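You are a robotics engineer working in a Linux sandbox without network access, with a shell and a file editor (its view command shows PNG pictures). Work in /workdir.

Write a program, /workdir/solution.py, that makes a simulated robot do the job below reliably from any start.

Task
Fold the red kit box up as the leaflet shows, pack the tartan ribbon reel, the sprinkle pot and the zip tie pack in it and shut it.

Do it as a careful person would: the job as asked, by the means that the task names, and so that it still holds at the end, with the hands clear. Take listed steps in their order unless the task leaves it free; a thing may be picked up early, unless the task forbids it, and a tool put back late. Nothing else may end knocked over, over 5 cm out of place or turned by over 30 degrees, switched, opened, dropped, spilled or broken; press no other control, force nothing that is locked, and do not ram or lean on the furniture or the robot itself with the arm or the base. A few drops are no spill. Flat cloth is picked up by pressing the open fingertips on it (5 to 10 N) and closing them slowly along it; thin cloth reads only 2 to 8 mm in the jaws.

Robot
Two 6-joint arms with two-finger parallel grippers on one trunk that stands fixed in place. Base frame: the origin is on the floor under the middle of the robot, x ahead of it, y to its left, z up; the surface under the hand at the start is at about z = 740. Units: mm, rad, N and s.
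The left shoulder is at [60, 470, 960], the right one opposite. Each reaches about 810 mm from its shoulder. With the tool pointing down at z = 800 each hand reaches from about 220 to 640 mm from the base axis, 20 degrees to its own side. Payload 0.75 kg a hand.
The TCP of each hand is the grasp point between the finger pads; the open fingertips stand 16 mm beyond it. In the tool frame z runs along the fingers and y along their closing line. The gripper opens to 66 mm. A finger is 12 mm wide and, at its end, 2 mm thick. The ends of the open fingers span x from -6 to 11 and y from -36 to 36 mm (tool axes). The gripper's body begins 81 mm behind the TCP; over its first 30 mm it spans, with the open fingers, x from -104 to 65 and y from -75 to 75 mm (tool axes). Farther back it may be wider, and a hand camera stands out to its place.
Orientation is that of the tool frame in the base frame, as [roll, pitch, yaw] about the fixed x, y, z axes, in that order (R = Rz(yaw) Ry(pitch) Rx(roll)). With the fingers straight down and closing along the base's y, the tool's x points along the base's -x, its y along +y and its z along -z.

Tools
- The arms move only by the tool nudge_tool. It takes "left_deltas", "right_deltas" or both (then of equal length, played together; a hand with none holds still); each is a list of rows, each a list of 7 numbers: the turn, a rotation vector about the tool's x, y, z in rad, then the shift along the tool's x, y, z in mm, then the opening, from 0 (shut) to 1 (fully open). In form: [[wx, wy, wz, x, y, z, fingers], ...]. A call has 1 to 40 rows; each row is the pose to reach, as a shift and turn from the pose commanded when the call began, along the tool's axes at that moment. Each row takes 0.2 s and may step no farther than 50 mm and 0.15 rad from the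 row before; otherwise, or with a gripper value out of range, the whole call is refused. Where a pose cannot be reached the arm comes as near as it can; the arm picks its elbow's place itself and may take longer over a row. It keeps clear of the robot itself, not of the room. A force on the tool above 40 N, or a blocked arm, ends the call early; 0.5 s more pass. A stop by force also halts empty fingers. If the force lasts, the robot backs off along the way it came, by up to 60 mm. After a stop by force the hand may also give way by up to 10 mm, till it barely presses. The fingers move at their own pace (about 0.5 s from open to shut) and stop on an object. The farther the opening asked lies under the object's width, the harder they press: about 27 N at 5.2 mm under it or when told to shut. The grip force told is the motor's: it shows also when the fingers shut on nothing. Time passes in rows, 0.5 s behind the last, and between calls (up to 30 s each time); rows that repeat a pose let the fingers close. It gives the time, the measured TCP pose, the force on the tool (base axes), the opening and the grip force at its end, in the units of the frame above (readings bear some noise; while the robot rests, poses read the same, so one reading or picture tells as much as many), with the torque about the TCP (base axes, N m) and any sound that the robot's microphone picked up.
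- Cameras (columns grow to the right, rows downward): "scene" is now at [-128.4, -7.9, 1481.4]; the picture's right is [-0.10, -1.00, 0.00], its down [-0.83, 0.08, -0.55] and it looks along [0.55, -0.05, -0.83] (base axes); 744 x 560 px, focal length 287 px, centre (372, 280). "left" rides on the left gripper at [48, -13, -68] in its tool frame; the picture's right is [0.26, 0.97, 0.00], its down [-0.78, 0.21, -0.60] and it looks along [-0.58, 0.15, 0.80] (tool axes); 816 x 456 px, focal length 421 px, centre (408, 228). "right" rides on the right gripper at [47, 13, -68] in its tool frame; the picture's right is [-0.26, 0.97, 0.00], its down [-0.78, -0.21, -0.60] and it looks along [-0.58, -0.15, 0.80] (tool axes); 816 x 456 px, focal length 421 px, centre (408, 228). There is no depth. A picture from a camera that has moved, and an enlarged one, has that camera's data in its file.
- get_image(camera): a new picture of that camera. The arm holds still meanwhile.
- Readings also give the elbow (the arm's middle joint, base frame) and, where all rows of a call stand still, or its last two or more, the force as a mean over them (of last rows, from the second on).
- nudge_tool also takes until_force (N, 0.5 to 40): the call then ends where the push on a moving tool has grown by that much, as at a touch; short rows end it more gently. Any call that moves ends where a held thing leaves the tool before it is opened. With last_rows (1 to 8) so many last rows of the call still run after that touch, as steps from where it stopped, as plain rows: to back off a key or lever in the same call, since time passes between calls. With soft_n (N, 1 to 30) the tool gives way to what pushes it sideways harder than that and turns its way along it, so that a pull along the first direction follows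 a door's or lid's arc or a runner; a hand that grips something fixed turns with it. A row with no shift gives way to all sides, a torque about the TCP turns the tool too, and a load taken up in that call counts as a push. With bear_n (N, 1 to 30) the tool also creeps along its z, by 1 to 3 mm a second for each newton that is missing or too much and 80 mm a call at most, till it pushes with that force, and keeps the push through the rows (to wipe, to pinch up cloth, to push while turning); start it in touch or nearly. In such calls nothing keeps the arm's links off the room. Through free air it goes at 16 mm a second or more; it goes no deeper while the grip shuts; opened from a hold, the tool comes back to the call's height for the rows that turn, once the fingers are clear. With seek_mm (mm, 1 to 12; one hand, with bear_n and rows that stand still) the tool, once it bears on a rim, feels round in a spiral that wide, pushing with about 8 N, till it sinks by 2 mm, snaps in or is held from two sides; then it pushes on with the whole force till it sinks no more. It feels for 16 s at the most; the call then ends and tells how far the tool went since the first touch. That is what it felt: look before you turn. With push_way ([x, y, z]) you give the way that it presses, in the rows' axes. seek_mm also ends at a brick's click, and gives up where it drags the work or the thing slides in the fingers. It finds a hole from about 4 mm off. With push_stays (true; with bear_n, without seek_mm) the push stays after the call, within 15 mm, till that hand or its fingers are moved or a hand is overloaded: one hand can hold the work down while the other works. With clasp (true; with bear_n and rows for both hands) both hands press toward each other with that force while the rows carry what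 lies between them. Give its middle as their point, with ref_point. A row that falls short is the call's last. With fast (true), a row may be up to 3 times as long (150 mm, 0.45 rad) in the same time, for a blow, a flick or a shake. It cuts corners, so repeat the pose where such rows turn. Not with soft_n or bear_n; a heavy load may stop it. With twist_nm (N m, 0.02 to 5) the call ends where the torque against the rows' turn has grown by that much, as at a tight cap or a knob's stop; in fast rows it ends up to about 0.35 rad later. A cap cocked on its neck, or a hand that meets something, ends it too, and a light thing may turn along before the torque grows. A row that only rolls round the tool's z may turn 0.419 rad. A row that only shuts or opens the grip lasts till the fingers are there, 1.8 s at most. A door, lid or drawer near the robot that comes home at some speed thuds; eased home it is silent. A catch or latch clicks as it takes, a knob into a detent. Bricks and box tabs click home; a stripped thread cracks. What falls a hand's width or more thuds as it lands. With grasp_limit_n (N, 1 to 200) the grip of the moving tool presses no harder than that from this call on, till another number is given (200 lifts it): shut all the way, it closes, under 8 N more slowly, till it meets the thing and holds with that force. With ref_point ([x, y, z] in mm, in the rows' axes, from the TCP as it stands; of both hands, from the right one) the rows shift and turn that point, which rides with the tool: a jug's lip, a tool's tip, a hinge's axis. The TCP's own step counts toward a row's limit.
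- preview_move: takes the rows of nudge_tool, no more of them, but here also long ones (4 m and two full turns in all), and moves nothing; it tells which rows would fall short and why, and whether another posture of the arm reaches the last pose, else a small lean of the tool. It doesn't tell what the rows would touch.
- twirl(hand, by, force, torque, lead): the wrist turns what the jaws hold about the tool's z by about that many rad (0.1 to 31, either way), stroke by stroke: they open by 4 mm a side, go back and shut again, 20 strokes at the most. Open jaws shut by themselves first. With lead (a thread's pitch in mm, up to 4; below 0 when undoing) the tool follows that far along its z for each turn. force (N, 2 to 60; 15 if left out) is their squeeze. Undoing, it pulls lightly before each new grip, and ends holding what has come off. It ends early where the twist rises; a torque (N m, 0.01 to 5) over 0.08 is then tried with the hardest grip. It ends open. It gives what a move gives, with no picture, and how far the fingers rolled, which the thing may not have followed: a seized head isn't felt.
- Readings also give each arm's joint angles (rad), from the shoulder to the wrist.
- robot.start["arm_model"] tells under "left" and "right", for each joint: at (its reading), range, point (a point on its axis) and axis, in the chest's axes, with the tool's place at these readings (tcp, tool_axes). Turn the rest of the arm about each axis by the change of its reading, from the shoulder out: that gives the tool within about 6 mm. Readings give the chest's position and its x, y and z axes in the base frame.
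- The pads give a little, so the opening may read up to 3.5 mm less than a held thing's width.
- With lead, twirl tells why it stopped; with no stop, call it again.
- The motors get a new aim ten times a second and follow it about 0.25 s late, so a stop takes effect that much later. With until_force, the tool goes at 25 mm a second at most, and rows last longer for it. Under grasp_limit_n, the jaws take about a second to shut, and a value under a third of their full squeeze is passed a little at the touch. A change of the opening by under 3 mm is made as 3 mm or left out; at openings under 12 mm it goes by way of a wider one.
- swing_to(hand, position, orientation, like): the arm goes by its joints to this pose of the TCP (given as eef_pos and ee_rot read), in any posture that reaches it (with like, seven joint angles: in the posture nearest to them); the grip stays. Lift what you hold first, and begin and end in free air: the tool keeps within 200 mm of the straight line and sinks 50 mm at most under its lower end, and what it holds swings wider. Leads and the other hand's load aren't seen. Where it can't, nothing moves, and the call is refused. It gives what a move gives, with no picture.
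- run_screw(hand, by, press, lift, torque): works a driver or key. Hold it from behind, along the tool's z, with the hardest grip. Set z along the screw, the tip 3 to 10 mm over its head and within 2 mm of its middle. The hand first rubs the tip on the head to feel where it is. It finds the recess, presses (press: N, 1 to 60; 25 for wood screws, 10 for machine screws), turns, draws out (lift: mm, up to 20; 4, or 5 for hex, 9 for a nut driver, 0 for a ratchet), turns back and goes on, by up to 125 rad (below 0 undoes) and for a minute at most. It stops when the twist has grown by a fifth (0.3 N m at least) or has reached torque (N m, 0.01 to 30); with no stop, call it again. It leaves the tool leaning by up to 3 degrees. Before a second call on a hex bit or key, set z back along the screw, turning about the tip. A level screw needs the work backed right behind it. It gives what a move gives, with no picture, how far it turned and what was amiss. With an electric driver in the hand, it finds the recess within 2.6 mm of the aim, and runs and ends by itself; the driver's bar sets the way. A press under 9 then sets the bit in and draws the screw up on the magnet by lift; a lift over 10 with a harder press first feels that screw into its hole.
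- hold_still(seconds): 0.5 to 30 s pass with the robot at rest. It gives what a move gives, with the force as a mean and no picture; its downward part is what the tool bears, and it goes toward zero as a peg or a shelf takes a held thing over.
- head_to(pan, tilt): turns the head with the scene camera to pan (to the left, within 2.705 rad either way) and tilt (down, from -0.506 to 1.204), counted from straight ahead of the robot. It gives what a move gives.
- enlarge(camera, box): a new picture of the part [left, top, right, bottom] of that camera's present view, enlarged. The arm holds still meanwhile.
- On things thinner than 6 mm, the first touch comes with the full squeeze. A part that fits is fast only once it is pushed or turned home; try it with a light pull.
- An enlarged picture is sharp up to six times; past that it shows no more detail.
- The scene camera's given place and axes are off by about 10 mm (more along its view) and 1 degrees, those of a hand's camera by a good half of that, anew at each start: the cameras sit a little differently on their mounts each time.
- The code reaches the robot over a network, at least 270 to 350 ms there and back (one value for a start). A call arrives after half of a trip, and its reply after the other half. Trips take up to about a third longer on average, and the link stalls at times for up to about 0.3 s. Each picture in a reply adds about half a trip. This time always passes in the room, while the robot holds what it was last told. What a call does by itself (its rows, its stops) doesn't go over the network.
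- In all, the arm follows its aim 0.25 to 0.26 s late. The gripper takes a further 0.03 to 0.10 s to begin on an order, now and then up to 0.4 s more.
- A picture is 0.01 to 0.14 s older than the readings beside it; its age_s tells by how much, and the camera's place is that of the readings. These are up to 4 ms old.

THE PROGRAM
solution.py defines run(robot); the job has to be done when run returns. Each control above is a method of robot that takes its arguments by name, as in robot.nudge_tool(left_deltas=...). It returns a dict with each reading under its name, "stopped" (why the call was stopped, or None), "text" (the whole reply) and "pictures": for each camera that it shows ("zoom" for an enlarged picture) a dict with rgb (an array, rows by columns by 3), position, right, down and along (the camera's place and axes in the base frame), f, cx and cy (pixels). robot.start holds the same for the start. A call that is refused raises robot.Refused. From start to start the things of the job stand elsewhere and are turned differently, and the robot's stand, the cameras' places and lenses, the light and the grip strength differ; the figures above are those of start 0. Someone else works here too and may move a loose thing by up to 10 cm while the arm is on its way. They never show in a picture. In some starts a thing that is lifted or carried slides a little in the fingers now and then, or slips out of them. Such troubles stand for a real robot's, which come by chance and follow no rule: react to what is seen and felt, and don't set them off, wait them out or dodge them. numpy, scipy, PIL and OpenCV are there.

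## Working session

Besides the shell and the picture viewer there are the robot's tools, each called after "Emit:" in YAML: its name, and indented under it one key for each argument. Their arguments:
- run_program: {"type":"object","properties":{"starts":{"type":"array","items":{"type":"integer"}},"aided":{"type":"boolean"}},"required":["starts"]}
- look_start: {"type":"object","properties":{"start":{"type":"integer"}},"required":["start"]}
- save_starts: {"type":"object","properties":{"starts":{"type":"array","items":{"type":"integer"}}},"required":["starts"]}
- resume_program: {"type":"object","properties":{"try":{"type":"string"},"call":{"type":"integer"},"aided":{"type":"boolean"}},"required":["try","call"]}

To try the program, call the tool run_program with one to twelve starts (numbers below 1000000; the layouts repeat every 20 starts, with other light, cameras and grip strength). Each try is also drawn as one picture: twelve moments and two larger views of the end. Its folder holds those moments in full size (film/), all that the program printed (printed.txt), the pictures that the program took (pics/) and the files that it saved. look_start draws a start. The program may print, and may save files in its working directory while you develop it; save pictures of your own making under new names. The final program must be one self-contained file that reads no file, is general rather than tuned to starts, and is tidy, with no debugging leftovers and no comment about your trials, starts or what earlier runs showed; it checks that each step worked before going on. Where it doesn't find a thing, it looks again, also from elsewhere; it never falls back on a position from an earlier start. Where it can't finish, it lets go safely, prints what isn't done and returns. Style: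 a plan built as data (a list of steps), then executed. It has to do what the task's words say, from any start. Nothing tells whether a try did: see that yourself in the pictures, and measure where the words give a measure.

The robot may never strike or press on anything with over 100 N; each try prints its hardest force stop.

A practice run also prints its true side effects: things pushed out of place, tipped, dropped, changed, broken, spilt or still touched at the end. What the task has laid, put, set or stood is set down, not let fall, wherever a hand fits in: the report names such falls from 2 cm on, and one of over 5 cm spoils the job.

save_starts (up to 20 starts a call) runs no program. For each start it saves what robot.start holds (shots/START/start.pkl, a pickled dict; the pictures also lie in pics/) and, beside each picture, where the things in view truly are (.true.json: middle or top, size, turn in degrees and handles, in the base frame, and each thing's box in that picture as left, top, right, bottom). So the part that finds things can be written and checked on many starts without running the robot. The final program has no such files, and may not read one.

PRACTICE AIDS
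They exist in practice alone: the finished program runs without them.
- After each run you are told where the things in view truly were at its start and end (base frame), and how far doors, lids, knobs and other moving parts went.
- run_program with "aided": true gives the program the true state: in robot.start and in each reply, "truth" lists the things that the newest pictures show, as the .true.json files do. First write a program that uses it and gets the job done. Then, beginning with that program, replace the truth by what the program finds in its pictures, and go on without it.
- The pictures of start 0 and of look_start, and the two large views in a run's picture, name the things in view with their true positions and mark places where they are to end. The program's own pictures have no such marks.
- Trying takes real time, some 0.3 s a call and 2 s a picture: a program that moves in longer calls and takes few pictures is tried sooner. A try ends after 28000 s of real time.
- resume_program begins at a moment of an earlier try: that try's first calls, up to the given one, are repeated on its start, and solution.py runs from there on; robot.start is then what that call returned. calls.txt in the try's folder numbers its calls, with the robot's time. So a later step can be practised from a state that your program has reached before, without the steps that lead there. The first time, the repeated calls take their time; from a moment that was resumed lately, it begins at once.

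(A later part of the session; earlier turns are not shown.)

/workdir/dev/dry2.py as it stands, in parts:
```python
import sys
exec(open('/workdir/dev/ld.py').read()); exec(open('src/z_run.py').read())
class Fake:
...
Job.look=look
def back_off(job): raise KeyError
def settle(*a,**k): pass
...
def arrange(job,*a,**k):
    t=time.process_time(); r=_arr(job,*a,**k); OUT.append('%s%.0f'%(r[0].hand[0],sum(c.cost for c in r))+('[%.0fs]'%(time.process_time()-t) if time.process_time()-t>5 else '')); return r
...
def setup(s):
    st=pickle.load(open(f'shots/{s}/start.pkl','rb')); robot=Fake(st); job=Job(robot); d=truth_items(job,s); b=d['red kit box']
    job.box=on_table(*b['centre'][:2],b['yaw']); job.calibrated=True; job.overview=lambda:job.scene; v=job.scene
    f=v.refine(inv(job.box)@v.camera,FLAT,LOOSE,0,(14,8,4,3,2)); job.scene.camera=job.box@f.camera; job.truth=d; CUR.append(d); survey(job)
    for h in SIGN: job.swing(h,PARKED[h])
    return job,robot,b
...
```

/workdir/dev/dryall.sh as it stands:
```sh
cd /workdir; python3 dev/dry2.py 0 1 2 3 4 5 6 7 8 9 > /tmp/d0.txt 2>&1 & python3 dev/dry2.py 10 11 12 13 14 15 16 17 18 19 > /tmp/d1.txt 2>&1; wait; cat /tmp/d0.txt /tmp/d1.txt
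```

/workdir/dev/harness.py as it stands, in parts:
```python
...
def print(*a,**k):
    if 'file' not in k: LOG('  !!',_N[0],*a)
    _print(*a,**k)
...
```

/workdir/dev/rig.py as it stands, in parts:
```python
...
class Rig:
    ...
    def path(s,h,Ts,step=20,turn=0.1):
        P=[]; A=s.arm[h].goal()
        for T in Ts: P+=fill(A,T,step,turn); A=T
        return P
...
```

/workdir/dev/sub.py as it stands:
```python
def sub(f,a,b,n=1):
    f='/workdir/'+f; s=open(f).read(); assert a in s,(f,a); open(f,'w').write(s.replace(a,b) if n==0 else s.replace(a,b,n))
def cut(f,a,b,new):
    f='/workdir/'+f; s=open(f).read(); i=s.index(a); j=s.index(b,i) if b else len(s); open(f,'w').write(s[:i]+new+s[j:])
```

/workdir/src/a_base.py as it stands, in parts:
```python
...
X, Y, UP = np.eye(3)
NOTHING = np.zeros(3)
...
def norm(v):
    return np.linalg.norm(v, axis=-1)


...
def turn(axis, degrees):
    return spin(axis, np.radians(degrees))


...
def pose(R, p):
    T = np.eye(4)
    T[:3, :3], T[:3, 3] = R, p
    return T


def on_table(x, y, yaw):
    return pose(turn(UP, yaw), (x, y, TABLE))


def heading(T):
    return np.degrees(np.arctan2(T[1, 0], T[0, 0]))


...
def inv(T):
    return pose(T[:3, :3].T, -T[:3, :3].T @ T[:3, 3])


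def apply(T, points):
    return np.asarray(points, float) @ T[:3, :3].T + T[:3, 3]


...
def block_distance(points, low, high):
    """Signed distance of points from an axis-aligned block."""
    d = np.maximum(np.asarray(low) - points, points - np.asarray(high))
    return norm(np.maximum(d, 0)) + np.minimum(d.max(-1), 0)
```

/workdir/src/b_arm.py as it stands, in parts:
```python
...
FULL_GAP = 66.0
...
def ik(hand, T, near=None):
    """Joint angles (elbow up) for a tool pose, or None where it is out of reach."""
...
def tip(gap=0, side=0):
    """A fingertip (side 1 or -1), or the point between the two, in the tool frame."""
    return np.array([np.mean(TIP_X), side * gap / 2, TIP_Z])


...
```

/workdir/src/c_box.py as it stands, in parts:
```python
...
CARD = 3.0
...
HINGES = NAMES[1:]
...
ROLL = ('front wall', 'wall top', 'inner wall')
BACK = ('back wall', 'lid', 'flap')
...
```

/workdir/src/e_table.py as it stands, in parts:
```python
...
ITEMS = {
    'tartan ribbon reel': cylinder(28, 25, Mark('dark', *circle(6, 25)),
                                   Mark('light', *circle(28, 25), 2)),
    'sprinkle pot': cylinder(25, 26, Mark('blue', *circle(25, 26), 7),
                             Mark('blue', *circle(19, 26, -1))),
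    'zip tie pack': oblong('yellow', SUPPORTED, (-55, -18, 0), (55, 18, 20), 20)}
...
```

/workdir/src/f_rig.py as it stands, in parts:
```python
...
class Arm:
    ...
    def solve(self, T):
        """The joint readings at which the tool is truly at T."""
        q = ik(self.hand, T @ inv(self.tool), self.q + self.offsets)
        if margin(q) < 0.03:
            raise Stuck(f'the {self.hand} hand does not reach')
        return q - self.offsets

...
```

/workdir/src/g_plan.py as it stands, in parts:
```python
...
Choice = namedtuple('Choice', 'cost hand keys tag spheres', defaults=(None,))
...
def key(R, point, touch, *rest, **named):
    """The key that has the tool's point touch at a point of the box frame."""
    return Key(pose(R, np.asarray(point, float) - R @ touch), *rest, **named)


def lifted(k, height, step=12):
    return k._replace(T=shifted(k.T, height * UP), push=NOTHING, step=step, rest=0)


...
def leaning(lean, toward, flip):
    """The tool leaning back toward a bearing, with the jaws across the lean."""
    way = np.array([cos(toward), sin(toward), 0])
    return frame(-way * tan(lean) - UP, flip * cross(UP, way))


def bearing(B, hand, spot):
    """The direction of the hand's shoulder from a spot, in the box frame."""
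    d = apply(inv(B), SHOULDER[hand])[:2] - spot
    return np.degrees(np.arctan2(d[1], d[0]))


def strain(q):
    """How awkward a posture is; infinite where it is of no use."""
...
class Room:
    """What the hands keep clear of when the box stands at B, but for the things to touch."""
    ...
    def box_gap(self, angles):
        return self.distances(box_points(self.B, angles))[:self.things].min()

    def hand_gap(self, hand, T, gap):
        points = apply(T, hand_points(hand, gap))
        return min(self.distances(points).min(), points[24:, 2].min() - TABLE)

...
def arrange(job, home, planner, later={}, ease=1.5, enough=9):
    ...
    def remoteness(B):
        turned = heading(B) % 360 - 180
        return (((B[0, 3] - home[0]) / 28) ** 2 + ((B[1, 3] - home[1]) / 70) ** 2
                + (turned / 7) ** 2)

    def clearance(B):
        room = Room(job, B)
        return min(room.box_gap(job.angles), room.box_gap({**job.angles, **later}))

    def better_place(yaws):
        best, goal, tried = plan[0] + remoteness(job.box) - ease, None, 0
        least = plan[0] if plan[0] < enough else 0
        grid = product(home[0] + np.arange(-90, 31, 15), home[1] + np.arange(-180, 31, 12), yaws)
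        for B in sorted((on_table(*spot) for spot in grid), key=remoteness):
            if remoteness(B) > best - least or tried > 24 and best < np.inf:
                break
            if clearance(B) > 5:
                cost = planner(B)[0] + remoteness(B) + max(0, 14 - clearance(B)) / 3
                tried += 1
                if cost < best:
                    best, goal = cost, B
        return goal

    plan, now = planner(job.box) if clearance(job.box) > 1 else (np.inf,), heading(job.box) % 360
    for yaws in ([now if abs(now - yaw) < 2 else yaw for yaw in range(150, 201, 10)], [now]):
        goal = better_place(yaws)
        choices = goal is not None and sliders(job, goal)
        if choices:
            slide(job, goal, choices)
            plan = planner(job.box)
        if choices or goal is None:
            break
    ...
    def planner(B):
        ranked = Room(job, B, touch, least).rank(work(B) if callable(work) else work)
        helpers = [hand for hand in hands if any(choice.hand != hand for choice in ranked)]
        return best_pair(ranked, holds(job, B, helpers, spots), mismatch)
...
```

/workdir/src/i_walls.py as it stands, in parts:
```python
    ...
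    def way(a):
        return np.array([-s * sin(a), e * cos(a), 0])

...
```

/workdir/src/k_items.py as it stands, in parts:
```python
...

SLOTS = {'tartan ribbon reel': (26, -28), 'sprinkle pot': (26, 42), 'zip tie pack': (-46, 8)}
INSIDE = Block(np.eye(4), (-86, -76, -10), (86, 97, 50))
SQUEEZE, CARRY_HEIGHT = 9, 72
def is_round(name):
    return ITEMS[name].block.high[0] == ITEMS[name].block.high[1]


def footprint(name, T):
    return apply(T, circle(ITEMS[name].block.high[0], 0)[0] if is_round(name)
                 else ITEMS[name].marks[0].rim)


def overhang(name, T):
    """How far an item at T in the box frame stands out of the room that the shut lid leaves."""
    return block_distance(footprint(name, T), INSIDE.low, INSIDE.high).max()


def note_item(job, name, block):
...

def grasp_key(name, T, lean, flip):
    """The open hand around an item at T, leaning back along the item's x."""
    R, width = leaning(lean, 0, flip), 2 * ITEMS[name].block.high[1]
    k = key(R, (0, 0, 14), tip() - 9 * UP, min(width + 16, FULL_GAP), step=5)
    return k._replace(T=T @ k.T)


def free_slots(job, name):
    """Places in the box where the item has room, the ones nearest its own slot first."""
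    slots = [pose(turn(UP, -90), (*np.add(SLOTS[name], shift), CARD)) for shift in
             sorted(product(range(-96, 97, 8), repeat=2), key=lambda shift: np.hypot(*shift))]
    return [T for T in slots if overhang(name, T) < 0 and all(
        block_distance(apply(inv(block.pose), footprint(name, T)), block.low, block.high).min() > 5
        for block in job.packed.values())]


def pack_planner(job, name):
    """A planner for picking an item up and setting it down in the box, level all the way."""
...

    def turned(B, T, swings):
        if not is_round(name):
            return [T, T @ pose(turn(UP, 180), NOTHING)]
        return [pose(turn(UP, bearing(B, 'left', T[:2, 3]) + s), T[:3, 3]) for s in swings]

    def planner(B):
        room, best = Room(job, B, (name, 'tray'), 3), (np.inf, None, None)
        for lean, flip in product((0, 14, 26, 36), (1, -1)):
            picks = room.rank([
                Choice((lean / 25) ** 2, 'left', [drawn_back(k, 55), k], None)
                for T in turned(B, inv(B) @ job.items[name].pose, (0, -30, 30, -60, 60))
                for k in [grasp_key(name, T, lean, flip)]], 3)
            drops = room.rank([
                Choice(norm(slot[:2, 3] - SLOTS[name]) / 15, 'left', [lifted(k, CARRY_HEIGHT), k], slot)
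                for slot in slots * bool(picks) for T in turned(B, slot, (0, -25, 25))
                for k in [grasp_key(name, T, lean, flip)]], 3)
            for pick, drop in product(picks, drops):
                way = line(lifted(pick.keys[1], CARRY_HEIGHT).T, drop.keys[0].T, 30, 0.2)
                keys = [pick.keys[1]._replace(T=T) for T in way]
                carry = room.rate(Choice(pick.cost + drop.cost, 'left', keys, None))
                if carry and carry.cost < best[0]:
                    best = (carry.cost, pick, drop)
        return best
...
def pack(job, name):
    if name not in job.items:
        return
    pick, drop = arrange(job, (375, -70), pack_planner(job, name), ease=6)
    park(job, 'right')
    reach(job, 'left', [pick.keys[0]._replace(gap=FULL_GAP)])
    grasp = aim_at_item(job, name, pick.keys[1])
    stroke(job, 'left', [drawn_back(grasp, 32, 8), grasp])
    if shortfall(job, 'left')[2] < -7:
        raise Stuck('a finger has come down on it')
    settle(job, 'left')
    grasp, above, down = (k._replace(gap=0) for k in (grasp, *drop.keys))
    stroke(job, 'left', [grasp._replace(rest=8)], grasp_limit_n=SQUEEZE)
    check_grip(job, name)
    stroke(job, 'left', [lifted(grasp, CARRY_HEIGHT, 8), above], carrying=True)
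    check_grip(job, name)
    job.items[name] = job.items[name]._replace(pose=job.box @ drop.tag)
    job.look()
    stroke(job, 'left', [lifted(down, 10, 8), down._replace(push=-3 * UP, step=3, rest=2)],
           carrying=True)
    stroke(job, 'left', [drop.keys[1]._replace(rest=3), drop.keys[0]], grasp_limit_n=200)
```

```bash
cd /workdir && python3 - <<'E'
import sys; sys.path.insert(0,'/workdir/dev')
from sub import *
cut('src/g_plan.py',"    def better_place(yaws):","    plan, now =",'''    def better_place(yaws):
        best, effort, goal, tried = plan[0] + remoteness(job.box) - ease, plan[0], None, 0
        grid = product(home[0] + np.arange(-90, 31, 15), home[1] + np.arange(-180, 31, 12), yaws)
        for B in sorted((on_table(*spot) for spot in grid), key=remoteness):
            if effort < enough and remoteness(B) + effort > best or tried > 24 and best < np.inf:
                break
            if remoteness(B) < best and clearance(B) > 5:
                there, tried = planner(B)[0], tried + 1
                cost = there + remoteness(B) + max(0, 14 - clearance(B)) / 3
                if cost < best:
                    best, effort, goal = cost, there, B
        return goal

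''')
sub('src/k_items.py',"""def grasp_key(name, T, lean, flip):""","""def grasp_key(name, T, lean, flip, play):""")
sub('src/k_items.py',"min(width + 16, FULL_GAP)","min(width + play, FULL_GAP)")
sub('src/k_items.py',"""grasp_key(name, T, lean, flip)]], 3)
            drops""","""grasp_key(name, T, lean, flip, 22)]], 3)
            drops""")
sub('src/k_items.py',"""grasp_key(name, T, lean, flip)]], 3)
            for pick""","""grasp_key(name, T, lean, flip, 10)]], 3)
            for pick""")
sub('src/k_items.py',"""        if not is_round(name):
            return [T, T @ pose(turn(UP, 180), NOTHING)]
        return [pose(turn(UP, bearing(B, 'left', T[:2, 3]) + s), T[:3, 3]) for s in swings]
""","""        if not is_round(name):
            return [T, T @ pose(turn(UP, 180), NOTHING)]
        return [pose(turn(UP, bearing(B, 'left', T[:2, 3]) + s), T[:3, 3]) for s in swings]
""")
E
cat > /tmp/t.py <<'E'
import sys; sys.argv=['x']
exec(open('/workdir/dev/dry2.py').read().split("if __name__")[0])
A={**dict.fromkeys(HINGES,88),**dict(zip(ROLL,(90,82,98))),**dict(zip(BACK,(31,20,54)))}
for lay,Bs in ((14,[(380,-78),(345,-60)]),(19,[(365,-138),(330,-130)])):
  job,robot,b=setup(lay); job.angles=dict(A); items=dict(job.items)
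  for sl in ([(30,-28),(30,42),(-44,8)],[(-30,-32),(-30,34),(44,0)],[(-30,34),(-30,-32),(44,0)]):
    SLOTS.update(zip(ITEMS,sl)); o=''
    for xy in Bs:
        job.box=on_table(*xy,180); job.items=dict(items); job.packed={}; o+=' | '
        for n in ITEMS:
            t=time.time(); c,p,d=pack_planner(job,n)(job.box)
            if d is None: o+=' X'; continue
            z=d.keys[1].T[:3,2]; o+=' %.1f(%.0f,%.0f l%.0f b%.0f)'%(c,*d.tag[:2,3],np.degrees(np.arccos(-z[2])),np.degrees(np.arctan2(-z[1],-z[0])))
            note_item(job,n,job.items[n]._replace(pose=job.box@d.tag))
    print(lay,sl,o,'%.1fs'%(time.time()-t))
E
python3 /tmp/t.py
```

```text
14 [(30, -28), (30, 42), (-44, 8)]  |  1.7(22,-36 l14 b-85) 4.0(22,34 l36 b-88) X |  0.9(22,-28 l14 b-87) 2.2(22,34 l26 b-90) 6.6(-44,8 l26 b-90) 0.1s
14 [(-30, -32), (-30, 34), (44, 0)]  |  2.9(-30,-24 l26 b-81) 9.2(-22,42 l36 b-60) 4.7(44,0 l26 b-90) |  1.1(-30,-32 l14 b-83) 3.4(-22,34 l26 b-86) 3.7(44,0 l14 b-90) 0.2s
14 [(-30, 34), (-30, -32), (44, 0)]  |  4.9(-22,10 l26 b-58) 3.5(10,-48 l14 b-83) 11.2(44,40 l26 b-90) |  2.3(-30,34 l26 b-61) 0.6(-30,-32 l14 b-83) 3.7(44,0 l14 b-90) 0.2s
19 [(30, -28), (30, 42), (-44, 8)]  |  4.2(30,-36 l26 b-89) X X |  2.4(22,-28 l26 b-92) 7.1(30,34 l36 b-94) X 0.0s
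19 [(-30, -32), (-30, 34), (44, 0)]  |  8.0(-22,-32 l26 b-60) X 10.2(44,-16 l26 b-90) |  4.2(-30,-40 l26 b-87) 8.4(10,26 l36 b-92) X 0.0s
19 [(-30, 34), (-30, -32), (44, 0)]  |  9.7(26,-38 l26 b-89) X X |  6.5(-22,-14 l26 b-64) X 8.3(44,0 l26 b-90) 0.2s
```

```bash
cd /workdir && python3 - <<'E'
import sys; sys.path.insert(0,'/workdir/dev')
from sub import *
cut('src/k_items.py',"    R, width = leaning","    return k._replace(T=T @ k.T)","""    _, half, height = ITEMS[name].block.high
    k = key(leaning(lean, 0, flip), (height / 2 + 4) * UP, tip() - 9 * UP,
            min(2 * half + play, FULL_GAP), step=5)
""")
E
sed -i 's/for sl in (.*/for sl in ([(-34,-42),(-22,20),(46,-4)],[(-30,-38),(-24,24),(44,0)],[(-24,24),(-32,-40),(44,0)]):/; s/(330,-130)\]/(330,-130),(315,-114)]/' /tmp/t.py; python3 /tmp/t.py
```

```text
14 [(-34, -42), (-22, 20), (46, -4)]  |  2.8(-34,-34 l26 b-80) 6.4(-14,28 l36 b-85) 4.0(38,-12 l14 b-90) |  1.0(-26,-42 l14 b-82) 1.8(-22,20 l26 b-86) 4.7(46,-20 l0 b-180) 0.1s
14 [(-30, -38), (-24, 24), (44, 0)]  |  2.3(-30,-38 l26 b-81) 5.3(-16,32 l36 b-85) 4.7(44,0 l26 b-90) |  0.7(-30,-38 l14 b-82) 2.1(-24,24 l26 b-86) 3.7(44,0 l14 b-90) 0.2s
14 [(-24, 24), (-32, -40), (44, 0)]  |  4.7(-24,16 l26 b-59) 2.9(-16,-48 l14 b-81) 4.7(44,0 l26 b-90) |  1.5(-24,24 l26 b-61) 0.5(-32,-40 l14 b-82) 3.7(44,0 l14 b-90) 0.2s
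19 [(-34, -42), (-22, 20), (46, -4)]  |  6.5(-26,-42 l26 b-85) 14.4(34,20 l36 b-92) X |  3.0(-26,-42 l26 b-87) 7.8(-14,20 l36 b-90) X |  2.2(-26,-42 l26 b-88) 4.5(-22,20 l36 b-90) X 0.0s
19 [(-30, -38), (-24, 24), (44, 0)]  |  6.7(-22,-38 l26 b-85) X 10.2(44,-16 l26 b-90) |  3.1(-30,-38 l26 b-87) 8.8(0,32 l36 b-67) X |  2.1(-30,-38 l26 b-87) 4.8(-24,24 l36 b-90) 6.4(44,0 l26 b-90) 0.1s
19 [(-24, 24), (-32, -40), (44, 0)]  |  8.3(0,-40 l26 b-87) X X |  5.0(-24,16 l36 b-64) 3.6(-24,-48 l26 b-87) 7.2(44,0 l26 b-90) |  3.2(-24,24 l36 b-65) 1.7(-32,-40 l26 b-87) 6.4(44,0 l26 b-90) 0.1s
```

```bash
cd /workdir && python3 - <<'E'
import sys; sys.path.insert(0,'/workdir/dev')
from sub import *
cut('src/k_items.py',"SLOTS = {","INSIDE =","SLOTS = {'tartan ribbon reel': (-24, 24), 'sprinkle pot': (-32, -40), 'zip tie pack': (44, 0)}\n")
cut('src/k_items.py',"def free_slots","    def turned",'''def detour(name, slot):
    return norm(slot[:2, 3] - SLOTS[name]) / 12 + abs(heading(slot) + 90) / 20


def free_slots(job, name):
    """Places in the box where the item has room, the ones nearest its own slot first."""
    slots = [pose(turn(UP, yaw), (*np.add(SLOTS[name], shift), CARD))
             for shift in product(range(-96, 97, 8), repeat=2)
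             for yaw in ([-90] if is_round(name) else [-90, -70, -45, 0, -135])]
    return sorted((T for T in slots if overhang(name, T) < 0 and all(
        block_distance(apply(inv(block.pose), footprint(name, T)), block.low, block.high).min() > 5
        for block in job.packed.values())), key=partial(detour, name))


def pack_planner(job, name):
    """A planner for picking an item up and setting it down in the box, level all the way."""
    slots = free_slots(job, name)
    slots = slots[:5] + slots[5 + job.attempt::max(1, len(slots) // (8 + 8 * job.attempt))]

''')
sub('src/k_items.py',"Choice(norm(slot[:2, 3] - SLOTS[name]) / 15, 'left'","Choice(detour(name, slot), 'left'")
sub('src/k_items.py',"arrange(job, (375, -70), pack_planner(job, name), ease=6)","arrange(job, (335, -70), pack_planner(job, name), ease=8 if job.packed else 1.5)")
sub('dev/dry2.py',"def back_off(job): raise KeyError","import traceback\ndef back_off(job):\n    if os.environ.get('WHY'): traceback.print_exc()\n    raise KeyError\n_pr=print\ndef print(*a,**k):\n    _pr(*a,**k)\n    if os.environ.get('WHY') and str(a[0]).startswith('After'): traceback.print_exc()")
E
WHY=1 timeout 570 bash dev/dryall.sh | cut -c1-420
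```

```text
Traceback (most recent call last):
  File "<string>", line 61, in attempt
  File "src/k_items.py", line 49, in find_item
    park(job, *SIGN)
    ~~~~^^^^^^^^^^^^
  File "src/g_plan.py", line 222, in park
    go(job, hand, PARKED[hand], job.arms[hand].gap)
    ~~^^^^^^^^^^^^^^^^^^^^^^^^^^^^^^^^^^^^^^^^^^^^^
  File "src/g_plan.py", line 143, in go
    if np.abs(arm.solve(T) - arm.q).max() < 0.06:
              ~~~~~~~~~^^^
  File "src/f_rig.py", line 29, in solve
    raise Stuck(f'the {self.hand} hand does not reach')
Stuck: the left hand does not reach
After trying to pack the sprinkle pot: the left hand does not reach.
0 321,-69,160  ls:->370,-90,180r3 rs:->400,-114,180Rr5[5s] rbe:r2 rfe:l1 lbe:r3 lfe:->370,-90,180Rl7 rfw:l1 riwd:l4 cth:l1 llot:r2 rbw:r3 rw:r2 lw:r2 f:r2 ptrr:->335,-70,180Rl1 psp:l1 psp: | t 668 calls 160 looks 52 cpu 13 FAIL
Traceback (most recent call last):
  File "<string>", line 61, in attempt
  File "src/k_items.py", line 49, in find_item
    park(job, *SIGN)
    ~~~~^^^^^^^^^^^^
  File "src/g_plan.py", line 222, in park
    go(job, hand, PARKED[hand], job.arms[hand].gap)
    ~~^^^^^^^^^^^^^^^^^^^^^^^^^^^^^^^^^^^^^^^^^^^^^
  File "src/g_plan.py", line 143, in go
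    if np.abs(arm.solve(T) - arm.q).max() < 0.06:
              ~~~~~~~~~^^^
  File "src/f_rig.py", line 29, in solve
    raise Stuck(f'the {self.hand} hand does not reach')
Stuck: the left hand does not reach
After trying to pack the sprinkle pot: the left hand does not reach.
1 410,-230,165  rs:->400,-174,180r3 ls:->370,-186,180Rr4 lbe:->385,-174,190r4 lfe:l6 rbe:r3 rfe:->370,-174,180l5 rfw:->360,-186,180Rl3 riwd:->345,-102,180Rl6 cth:l1 llot:->380,-90,180Rr2 rbw:r4 rw:r2 lw:r3 f:r2 ptrr:->335,-70,180Rl1 psp:l1 psp: | t 714 calls 179 looks 60 cpu 20 FAIL
Traceback (most recent call last):
  File "<string>", line 61, in attempt
  File "src/k_items.py", line 49, in find_item
    park(job, *SIGN)
    ~~~~^^^^^^^^^^^^
  File "src/g_plan.py", line 222, in park
    go(job, hand, PARKED[hand], job.arms[hand].gap)
    ~~^^^^^^^^^^^^^^^^^^^^^^^^^^^^^^^^^^^^^^^^^^^^^
  File "src/g_plan.py", line 143, in go
    if np.abs(arm.solve(T) - arm.q).max() < 0.06:
              ~~~~~~~~~^^^
  File "src/f_rig.py", line 29, in solve
    raise Stuck(f'the {self.hand} hand does not reach')
Stuck: the left hand does not reach
After trying to pack the sprinkle pot: the left hand does not reach.
2 318,-115,197  ls:->370,-90,180r3 rs:->400,-174,180Rr5[10s] rbe:r3 rfe:->370,-90,180Rl1 lbe:r3 lfe:l7 rfw:l1 riwd:l4 cth:l1 llot:r2 rbw:r3 rw:r2 lw:r2 f:r2 ptrr:->335,-70,180Rl1 psp:l1 psp: | t 672 calls 161 looks 52 cpu 18 FAIL
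3 358,-177,163  ls:->370,-162,180r3 rs:->400,-174,180Rr5 rbe:r3 rfe:->370,-162,180Rl2 lbe:->400,-162,180Rr5 lfe:->340,-174,180Rl7 rfw:l2 riwd:->360,-90,180Rl4 cth:l0 llot:r1 rbw:r3 rw:r1 lw:r2 f:r1 ptrr:l4 psp:l2 pztp:->335,-70,180Rl6 sl:r2 | t 796 calls 199 looks 65 cpu 15 
4 290,-155,166  ls:->340,-150,180r3 rs:->400,-138,180Rr5[6s] rbe:r2 rfe:l2 lbe:->385,-138,180Rr4 lfe:->340,-150,180Rl7 rfw:l2 riwd:->360,-90,180Rl4 cth:l0 llot:r1 rbw:r3 rw:r1 lw:r2 f:r1 ptrr:l3 psp:l2 pztp:->335,-70,180Rl6 sl:r2 | t 788 calls 193 looks 63 cpu 19 
5 429,-118,186  rs:->400,-126,180r3 ls:->355,-126,180Rr5 lbe:->370,-126,180Rr4 lfe:->340,-126,180Rl5 rbe:r7 rfe:->370,-126,180Rl2 rfw:l3 riwd:->360,-90,180Rl3 cth:l0 llot:r1 rbw:r3 rw:r1 lw:r2 f:r1 ptrr:l3 psp:l2 pztp:->335,-70,180Rl6 sl:r2 | t 807 calls 196 looks 65 cpu 15 
6 360,-143,159  ls:->370,-150,180r3 rs:->400,-162,180Rr5 rbe:r3 rfe:l4 lbe:r5 lfe:->340,-150,180Rl7 rfw:l2 riwd:->360,-90,180Rl3 cth:l0 llot:r1 rbw:r3 rw:r1 lw:r2 f:r1 ptrr:l3 psp:l2 pztp:->335,-70,180Rl6 sl:r2 | t 751 calls 185 looks 61 cpu 14 
Traceback (most recent call last):
  File "<string>", line 61, in attempt
  File "src/k_items.py", line 49, in find_item
    park(job, *SIGN)
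    ~~~~^^^^^^^^^^^^
  File "src/g_plan.py", line 222, in park
    go(job, hand, PARKED[hand], job.arms[hand].gap)
    ~~^^^^^^^^^^^^^^^^^^^^^^^^^^^^^^^^^^^^^^^^^^^^^
  File "src/g_plan.py", line 143, in go
    if np.abs(arm.solve(T) - arm.q).max() < 0.06:
              ~~~~~~~~~^^^
  File "src/f_rig.py", line 29, in solve
    raise Stuck(f'the {self.hand} hand does not reach')
Stuck: the left hand does not reach
After trying to pack the sprinkle pot: the left hand does not reach.
7 400,-136,180  rs:r4 ls:->355,-90,180Rr5 lbe:r3 lfe:l5 rbe:r4 rfe:->370,-90,180Rl2 rfw:l1 riwd:l4 cth:l1 llot:r2 rbw:r3 rw:r2 lw:r2 f:r2 ptrr:->335,-70,180Rl2 psp:l1 psp: | t 638 calls 149 looks 49 cpu 10 FAIL
Traceback (most recent call last):
  File "<string>", line 55, in attempt
  File "src/k_items.py", line 143, in pack
    pick, drop = arrange(job, (335, -70), pack_planner(job, name), ease=8 if job.packed else 1.5)
                 ~~~~~~~^^^^^^^^^^^^^^^^^^^^^^^^^^^^^^^^^^^^^^^^^^^^^^^^^^^^^^^^^^^^^^^^^^^^^^^^^
  File "/workdir/dev/dry2.py", line 48, in arrange
    t=time.process_time(); r=_arr(job,*a,**k); OUT.append('%s%.0f'%(r[0].hand[0],sum(c.cost for c in r))+('[%.0fs]'%(time.process_time()-t) if time.process_time()-t>5 else '')); return r
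                             ~~~~^^^^^^^^^^^^
  File "src/g_plan.py", line 371, in arrange
    raise Stuck('the hands find no postures for it')
Stuck: the hands find no postures for it
Trying to pack the zip tie pack: the hands find no postures for it.
8 327,-245,183  ls:->370,-234,180r3 rs:->385,-222,190r11[6s] rbe:r4 rfe:->370,-234,180l9 lbe:->400,-234,180Rr7 lfe:->370,-234,170r5[8s] rfw:->375,-234,180l9 riwd:->300,-138,180Rl6 cth:l2 llot:->380,-138,180Rr4 rbw:r4 rw:r4 lw:r4 f:r4 ptrr:->320,-130,180Rl4 psp:l3 pztp: | t 695 calls 183 looks 61 cpu 37 FAIL
9 407,-102,212  rs:->400,-114,180r3 ls:->355,-114,180Rr5 lbe:r4 lfe:l5 rbe:r5 rfe:->370,-114,180Rl2 rfw:l2 riwd:->360,-90,180Rl3 cth:l0 llot:r1 rbw:r3 rw:r1 lw:r2 f:r1 ptrr:l3 psp:l2 pztp:->335,-70,180Rl6 sl:r2 | t 759 calls 183 looks 61 cpu 14 
Traceback (most recent call last):
  File "<string>", line 61, in attempt
  File "src/k_items.py", line 49, in find_item
    park(job, *SIGN)
    ~~~~^^^^^^^^^^^^
  File "src/g_plan.py", line 222, in park
    go(job, hand, PARKED[hand], job.arms[hand].gap)
    ~~^^^^^^^^^^^^^^^^^^^^^^^^^^^^^^^^^^^^^^^^^^^^^
  File "src/g_plan.py", line 143, in go
    if np.abs(arm.solve(T) - arm.q).max() < 0.06:
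              ~~~~~~~~~^^^
  File "src/f_rig.py", line 29, in solve
    raise Stuck(f'the {self.hand} hand does not reach')
Stuck: the left hand does not reach
After trying to pack the sprinkle pot: the left hand does not reach.
10 380,-127,177  ls:r4 rs:->400,-114,180r5[6s] rbe:r2 rfe:l1 lbe:r3 lfe:->370,-90,180Rl7 rfw:l1 riwd:l4 cth:l1 llot:r2 rbw:r3 rw:r2 lw:r2 f:r2 ptrr:->335,-70,180Rl2 psp:l1 psp: | t 646 calls 153 looks 50 cpu 13 FAIL
11 304,-124,161  ls:->370,-138,180r3 rs:->400,-150,180Rr4 rbe:r3 rfe:l3 lbe:r4 lfe:->340,-126,180Rl6 rfw:l3 riwd:->360,-90,180Rl3 cth:l0 llot:r1 rbw:r3 rw:r1 lw:r2 f:r1 ptrr:l4 psp:l2 pztp:->335,-70,180Rl6 sl:r2 | t 761 calls 184 looks 61 cpu 12 
Traceback (most recent call last):
  File "<string>", line 55, in attempt
  File "src/k_items.py", line 143, in pack
    pick, drop = arrange(job, (335, -70), pack_planner(job, name), ease=8 if job.packed else 1.5)
                 ~~~~~~~^^^^^^^^^^^^^^^^^^^^^^^^^^^^^^^^^^^^^^^^^^^^^^^^^^^^^^^^^^^^^^^^^^^^^^^^^
  File "/workdir/dev/dry2.py", line 48, in arrange
    t=time.process_time(); r=_arr(job,*a,**k); OUT.append('%s%.0f'%(r[0].hand[0],sum(c.cost for c in r))+('[%.0fs]'%(time.process_time()-t) if time.process_time()-t>5 else '')); return r
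                             ~~~~^^^^^^^^^^^^
  File "src/g_plan.py", line 371, in arrange
    raise Stuck('the hands find no postures for it')
Stuck: the hands find no postures for it
Trying to pack the zip tie pack: the hands find no postures for it.
12 331,-275,170  ls:->370,-222,180r3 rs:->385,-210,180Rr9[6s] rbe:r4 rfe:l5 lbe:->400,-222,180Rr7 lfe:->370,-222,170r6[8s] rfw:->360,-222,180l5 riwd:->330,-126,180Rl5 cth:l1 llot:->380,-114,180Rr3 rbw:r4 rw:r3 lw:r4 f:r3 ptrr:->335,-106,180Rl3 psp:l2 pztp: | t 718 calls 180 looks 60 cpu 32 FAIL
Traceback (most recent call last):
  File "<string>", line 61, in attempt
  File "src/k_items.py", line 49, in find_item
    park(job, *SIGN)
    ~~~~^^^^^^^^^^^^
  File "src/g_plan.py", line 222, in park
    go(job, hand, PARKED[hand], job.arms[hand].gap)
    ~~^^^^^^^^^^^^^^^^^^^^^^^^^^^^^^^^^^^^^^^^^^^^^
  File "src/g_plan.py", line 143, in go
    if np.abs(arm.solve(T) - arm.q).max() < 0.06:
              ~~~~~~~~~^^^
  File "src/f_rig.py", line 29, in solve
    raise Stuck(f'the {self.hand} hand does not reach')
Stuck: the left hand does not reach
After trying to pack the sprinkle pot: the left hand does not reach.
13 331,-87,160  ls:->370,-90,180r3 rs:->400,-114,180Rr5 rbe:r2 rfe:l1 lbe:r3 lfe:->370,-90,180Rl7 rfw:l4 riwd:l4 cth:l1 llot:r2 rbw:r3 rw:r2 lw:r2 f:r2 ptrr:->335,-70,180Rl2 psp:l1 psp: | t 669 calls 159 looks 52 cpu 12 FAIL
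Traceback (most recent call last):
  File "<string>", line 61, in attempt
  File "src/k_items.py", line 49, in find_item
    park(job, *SIGN)
    ~~~~^^^^^^^^^^^^
  File "src/g_plan.py", line 222, in park
    go(job, hand, PARKED[hand], job.arms[hand].gap)
    ~~^^^^^^^^^^^^^^^^^^^^^^^^^^^^^^^^^^^^^^^^^^^^^
  File "src/g_plan.py", line 143, in go
    if np.abs(arm.solve(T) - arm.q).max() < 0.06:
              ~~~~~~~~~^^^
  File "src/f_rig.py", line 29, in solve
    raise Stuck(f'the {self.hand} hand does not reach')
Stuck: the left hand does not reach
After trying to pack the sprinkle pot: the left hand does not reach.
14 374,-83,180  ls:r4 rs:->400,-114,180Rr5 rbe:r2 rfe:l1 lbe:r3 lfe:->370,-90,180Rl7 rfw:l2 riwd:l4 cth:l1 llot:r2 rbw:r3 rw:r2 lw:r2 f:r2 ptrr:->335,-70,180Rl2 psp:l1 psp: | t 653 calls 153 looks 50 cpu 11 FAIL
15 375,-118,195  ls:->370,-114,180r3 rs:->400,-126,180Rr5 rbe:r2 rfe:l1 lbe:r4 lfe:->355,-114,180Rl6 rfw:l3 riwd:->360,-90,180Rl3 cth:l0 llot:r1 rbw:r3 rw:r1 lw:r2 f:r1 ptrr:l4 psp:l2 pztp:->335,-70,180Rl6 sl:r2 | t 777 calls 187 looks 61 cpu 10 
Traceback (most recent call last):
  File "<string>", line 61, in attempt
  File "src/k_items.py", line 49, in find_item
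    park(job, *SIGN)
    ~~~~^^^^^^^^^^^^
  File "src/g_plan.py", line 222, in park
    go(job, hand, PARKED[hand], job.arms[hand].gap)
    ~~^^^^^^^^^^^^^^^^^^^^^^^^^^^^^^^^^^^^^^^^^^^^^
  File "src/g_plan.py", line 143, in go
    if np.abs(arm.solve(T) - arm.q).max() < 0.06:
              ~~~~~~~~~^^^
  File "src/f_rig.py", line 29, in solve
    raise Stuck(f'the {self.hand} hand does not reach')
Stuck: the left hand does not reach
After trying to pack the sprinkle pot: the left hand does not reach.
16 358,-45,155  ls:->370,-90,180r3 rs:->400,-114,180Rr5[6s] rbe:r2 rfe:l1 lbe:r3 lfe:->370,-90,180Rl7 rfw:l1 riwd:l4 cth:l1 llot:r2 rbw:r3 rw:r2 lw:r2 f:r2 ptrr:->335,-70,180Rl1 psp:l1 psp: | t 665 calls 160 looks 52 cpu 14 FAIL
17 292,-130,151  ls:->355,-138,180r3 rs:->385,-126,190r7[7s] rbe:r2 rfe:->370,-126,180l1 lbe:r4 lfe:->355,-114,180Rl6 rfw:->360,-126,180Rl3 riwd:->360,-90,180Rl3 cth:l0 llot:r1 rbw:r3 rw:r1 lw:r2 f:r1 ptrr:l3 psp:l2 pztp:->335,-70,180Rl6 sl:r2 | t 795 calls 196 looks 65 cpu 19 
Traceback (most recent call last):
  File "<string>", line 61, in attempt
  File "src/k_items.py", line 49, in find_item
    park(job, *SIGN)
    ~~~~^^^^^^^^^^^^
  File "src/g_plan.py", line 222, in park
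    go(job, hand, PARKED[hand], job.arms[hand].gap)
    ~~^^^^^^^^^^^^^^^^^^^^^^^^^^^^^^^^^^^^^^^^^^^^^
  File "src/g_plan.py", line 143, in go
    if np.abs(arm.solve(T) - arm.q).max() < 0.06:
              ~~~~~~~~~^^^
  File "src/f_rig.py", line 29, in solve
    raise Stuck(f'the {self.hand} hand does not reach')
Stuck: the left hand does not reach
After trying to pack the sprinkle pot: the left hand does not reach.
18 416,-93,151  rs:->400,-90,180r2 ls:->355,-90,180Rr5 lbe:r3 lfe:l5 rbe:r4 rfe:->370,-90,180Rl2 rfw:l1 riwd:l4 cth:l1 llot:r2 rbw:r3 rw:r2 lw:r2 f:r2 ptrr:->335,-70,180Rl2 psp:l1 psp: | t 662 calls 157 looks 52 cpu 13 FAIL
Traceback (most recent call last):
  File "<string>", line 55, in attempt
  File "src/k_items.py", line 143, in pack
    pick, drop = arrange(job, (335, -70), pack_planner(job, name), ease=8 if job.packed else 1.5)
                 ~~~~~~~^^^^^^^^^^^^^^^^^^^^^^^^^^^^^^^^^^^^^^^^^^^^^^^^^^^^^^^^^^^^^^^^^^^^^^^^^
  File "/workdir/dev/dry2.py", line 48, in arrange
    t=time.process_time(); r=_arr(job,*a,**k); OUT.append('%s%.0f'%(r[0].hand[0],sum(c.cost for c in r))+('[%.0fs]'%(time.process_time()-t) if time.process_time()-t>5 else '')); return r
                             ~~~~^^^^^^^^^^^^
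  File "src/g_plan.py", line 371, in arrange
    raise Stuck('the hands find no postures for it')
Stuck: the hands find no postures for it
Trying to pack the zip tie pack: the hands find no postures for it.
19 439,-287,179  rs:->370,-234,190r12[7s] ls:->355,-234,190Rr7[7s] lbe:r5 lfe:->355,-234,170r5[7s] rbe:->370,-234,180r6 rfe:l10 rfw:->360,-234,180Rl6 riwd:->300,-138,180Rl6 cth:l2 llot:->365,-138,180Rr4 rbw:r4 rw:r4 lw:r4 f:r4 ptrr:->335,-130,180Rl5 psp:l4 pztp: | t 701 calls 178 looks 59 cpu 39 FAIL
```

```bash
cd /workdir && python3 - <<'E'
import sys; sys.path.insert(0,'/workdir/dev')
from sub import *
sub('src/f_rig.py',"q = ik(self.hand, T @ inv(self.tool), self.q + self.offsets)","q = ik(self.hand, T @ inv(self.tool))")
E
cat > /tmp/t.py <<'E'
import sys; sys.argv=['x']
exec(open('/workdir/dev/dry2.py').read().split("if __name__")[0])
A={**dict.fromkeys(HINGES,88),**dict(zip(ROLL,(90,82,98))),**dict(zip(BACK,(31,20,54))),'right side':91,'left side':91}
for lay,Bs in ((19,[(335,-130),(320,-118)]),(8,[(320,-130)]),(12,[(335,-106)])):
  job,robot,b=setup(lay); job.angles=dict(A); items=dict(job.items)
  for xy in Bs:
        job.box=on_table(*xy,180); job.items=dict(items); job.packed={}; o=' | clear %.0f'%Room(job,job.box).box_gap(A)
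        for n in ITEMS:
            if 'zip' in n:
                room=Room(job,job.box,(n,'tray'),3)
                for lean,flip in product((0,14,26,36),(1,-1)):
                    def st(k):
                        q=ik('left',job.box@k.T); return ('%.0f'%strain(q) if q is not None else 'far')+'/%.0f'%room.hand_gap('left',job.box@k.T,k.gap)
                    T=inv(job.box)@job.items[n].pose
                    print('   ',lean,flip,'pick',[st(grasp_key(n,t,lean,flip,22)) for t in (T,T@pose(turn(UP,180),NOTHING))],'drop',[st(k) for s in free_slots(job,n)[:1] for g in [grasp_key(n,s,lean,flip,10)] for k in (g,lifted(g,72))]) if xy==(335,-130) else 0
            c,p,d=pack_planner(job,n)(job.box)
            if d is None: o+=' X'; continue
            z=d.keys[1].T[:3,2]; o+=' %.1f(%.0f,%.0f l%.0f b%.0f)'%(c,*d.tag[:2,3],np.degrees(np.arccos(-z[2])),np.degrees(np.arctan2(-z[1],-z[0])))
            note_item(job,n,job.items[n]._replace(pose=job.box@d.tag))
        print(lay,o)
E
python3 /tmp/t.py
```

```text
    0 1 pick ['far/44', 'far/44'] drop ['far/6', 'far/38']
    0 -1 pick ['far/44', 'far/44'] drop ['far/6', 'far/38']
    14 1 pick ['far/39', 'inf/39'] drop ['inf/2', '5/37']
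    14 -1 pick ['far/41', 'inf/41'] drop ['inf/3', 'inf/37']
    26 1 pick ['far/34', '1/34'] drop ['1/2', '0/37']
    26 -1 pick ['far/37', '1/37'] drop ['1/2', '1/37']
    36 1 pick ['far/29', '1/29'] drop ['0/0', '0/37']
    36 -1 pick ['far/32', '1/32'] drop ['0/-0', '0/37']
19  | clear 18 5.4(-24,16 l36 b-64) 3.9(-24,-48 l26 b-87) X
19  | clear 6 3.4(-24,24 l36 b-65) 2.4(-24,-40 l26 b-88) X
8  | clear 15 4.6(-24,24 l36 b-66) 2.8(-24,-40 l26 b-88) X
12  | clear 14 3.2(-24,24 l36 b-64) 2.2(-32,-40 l26 b-85) X
```

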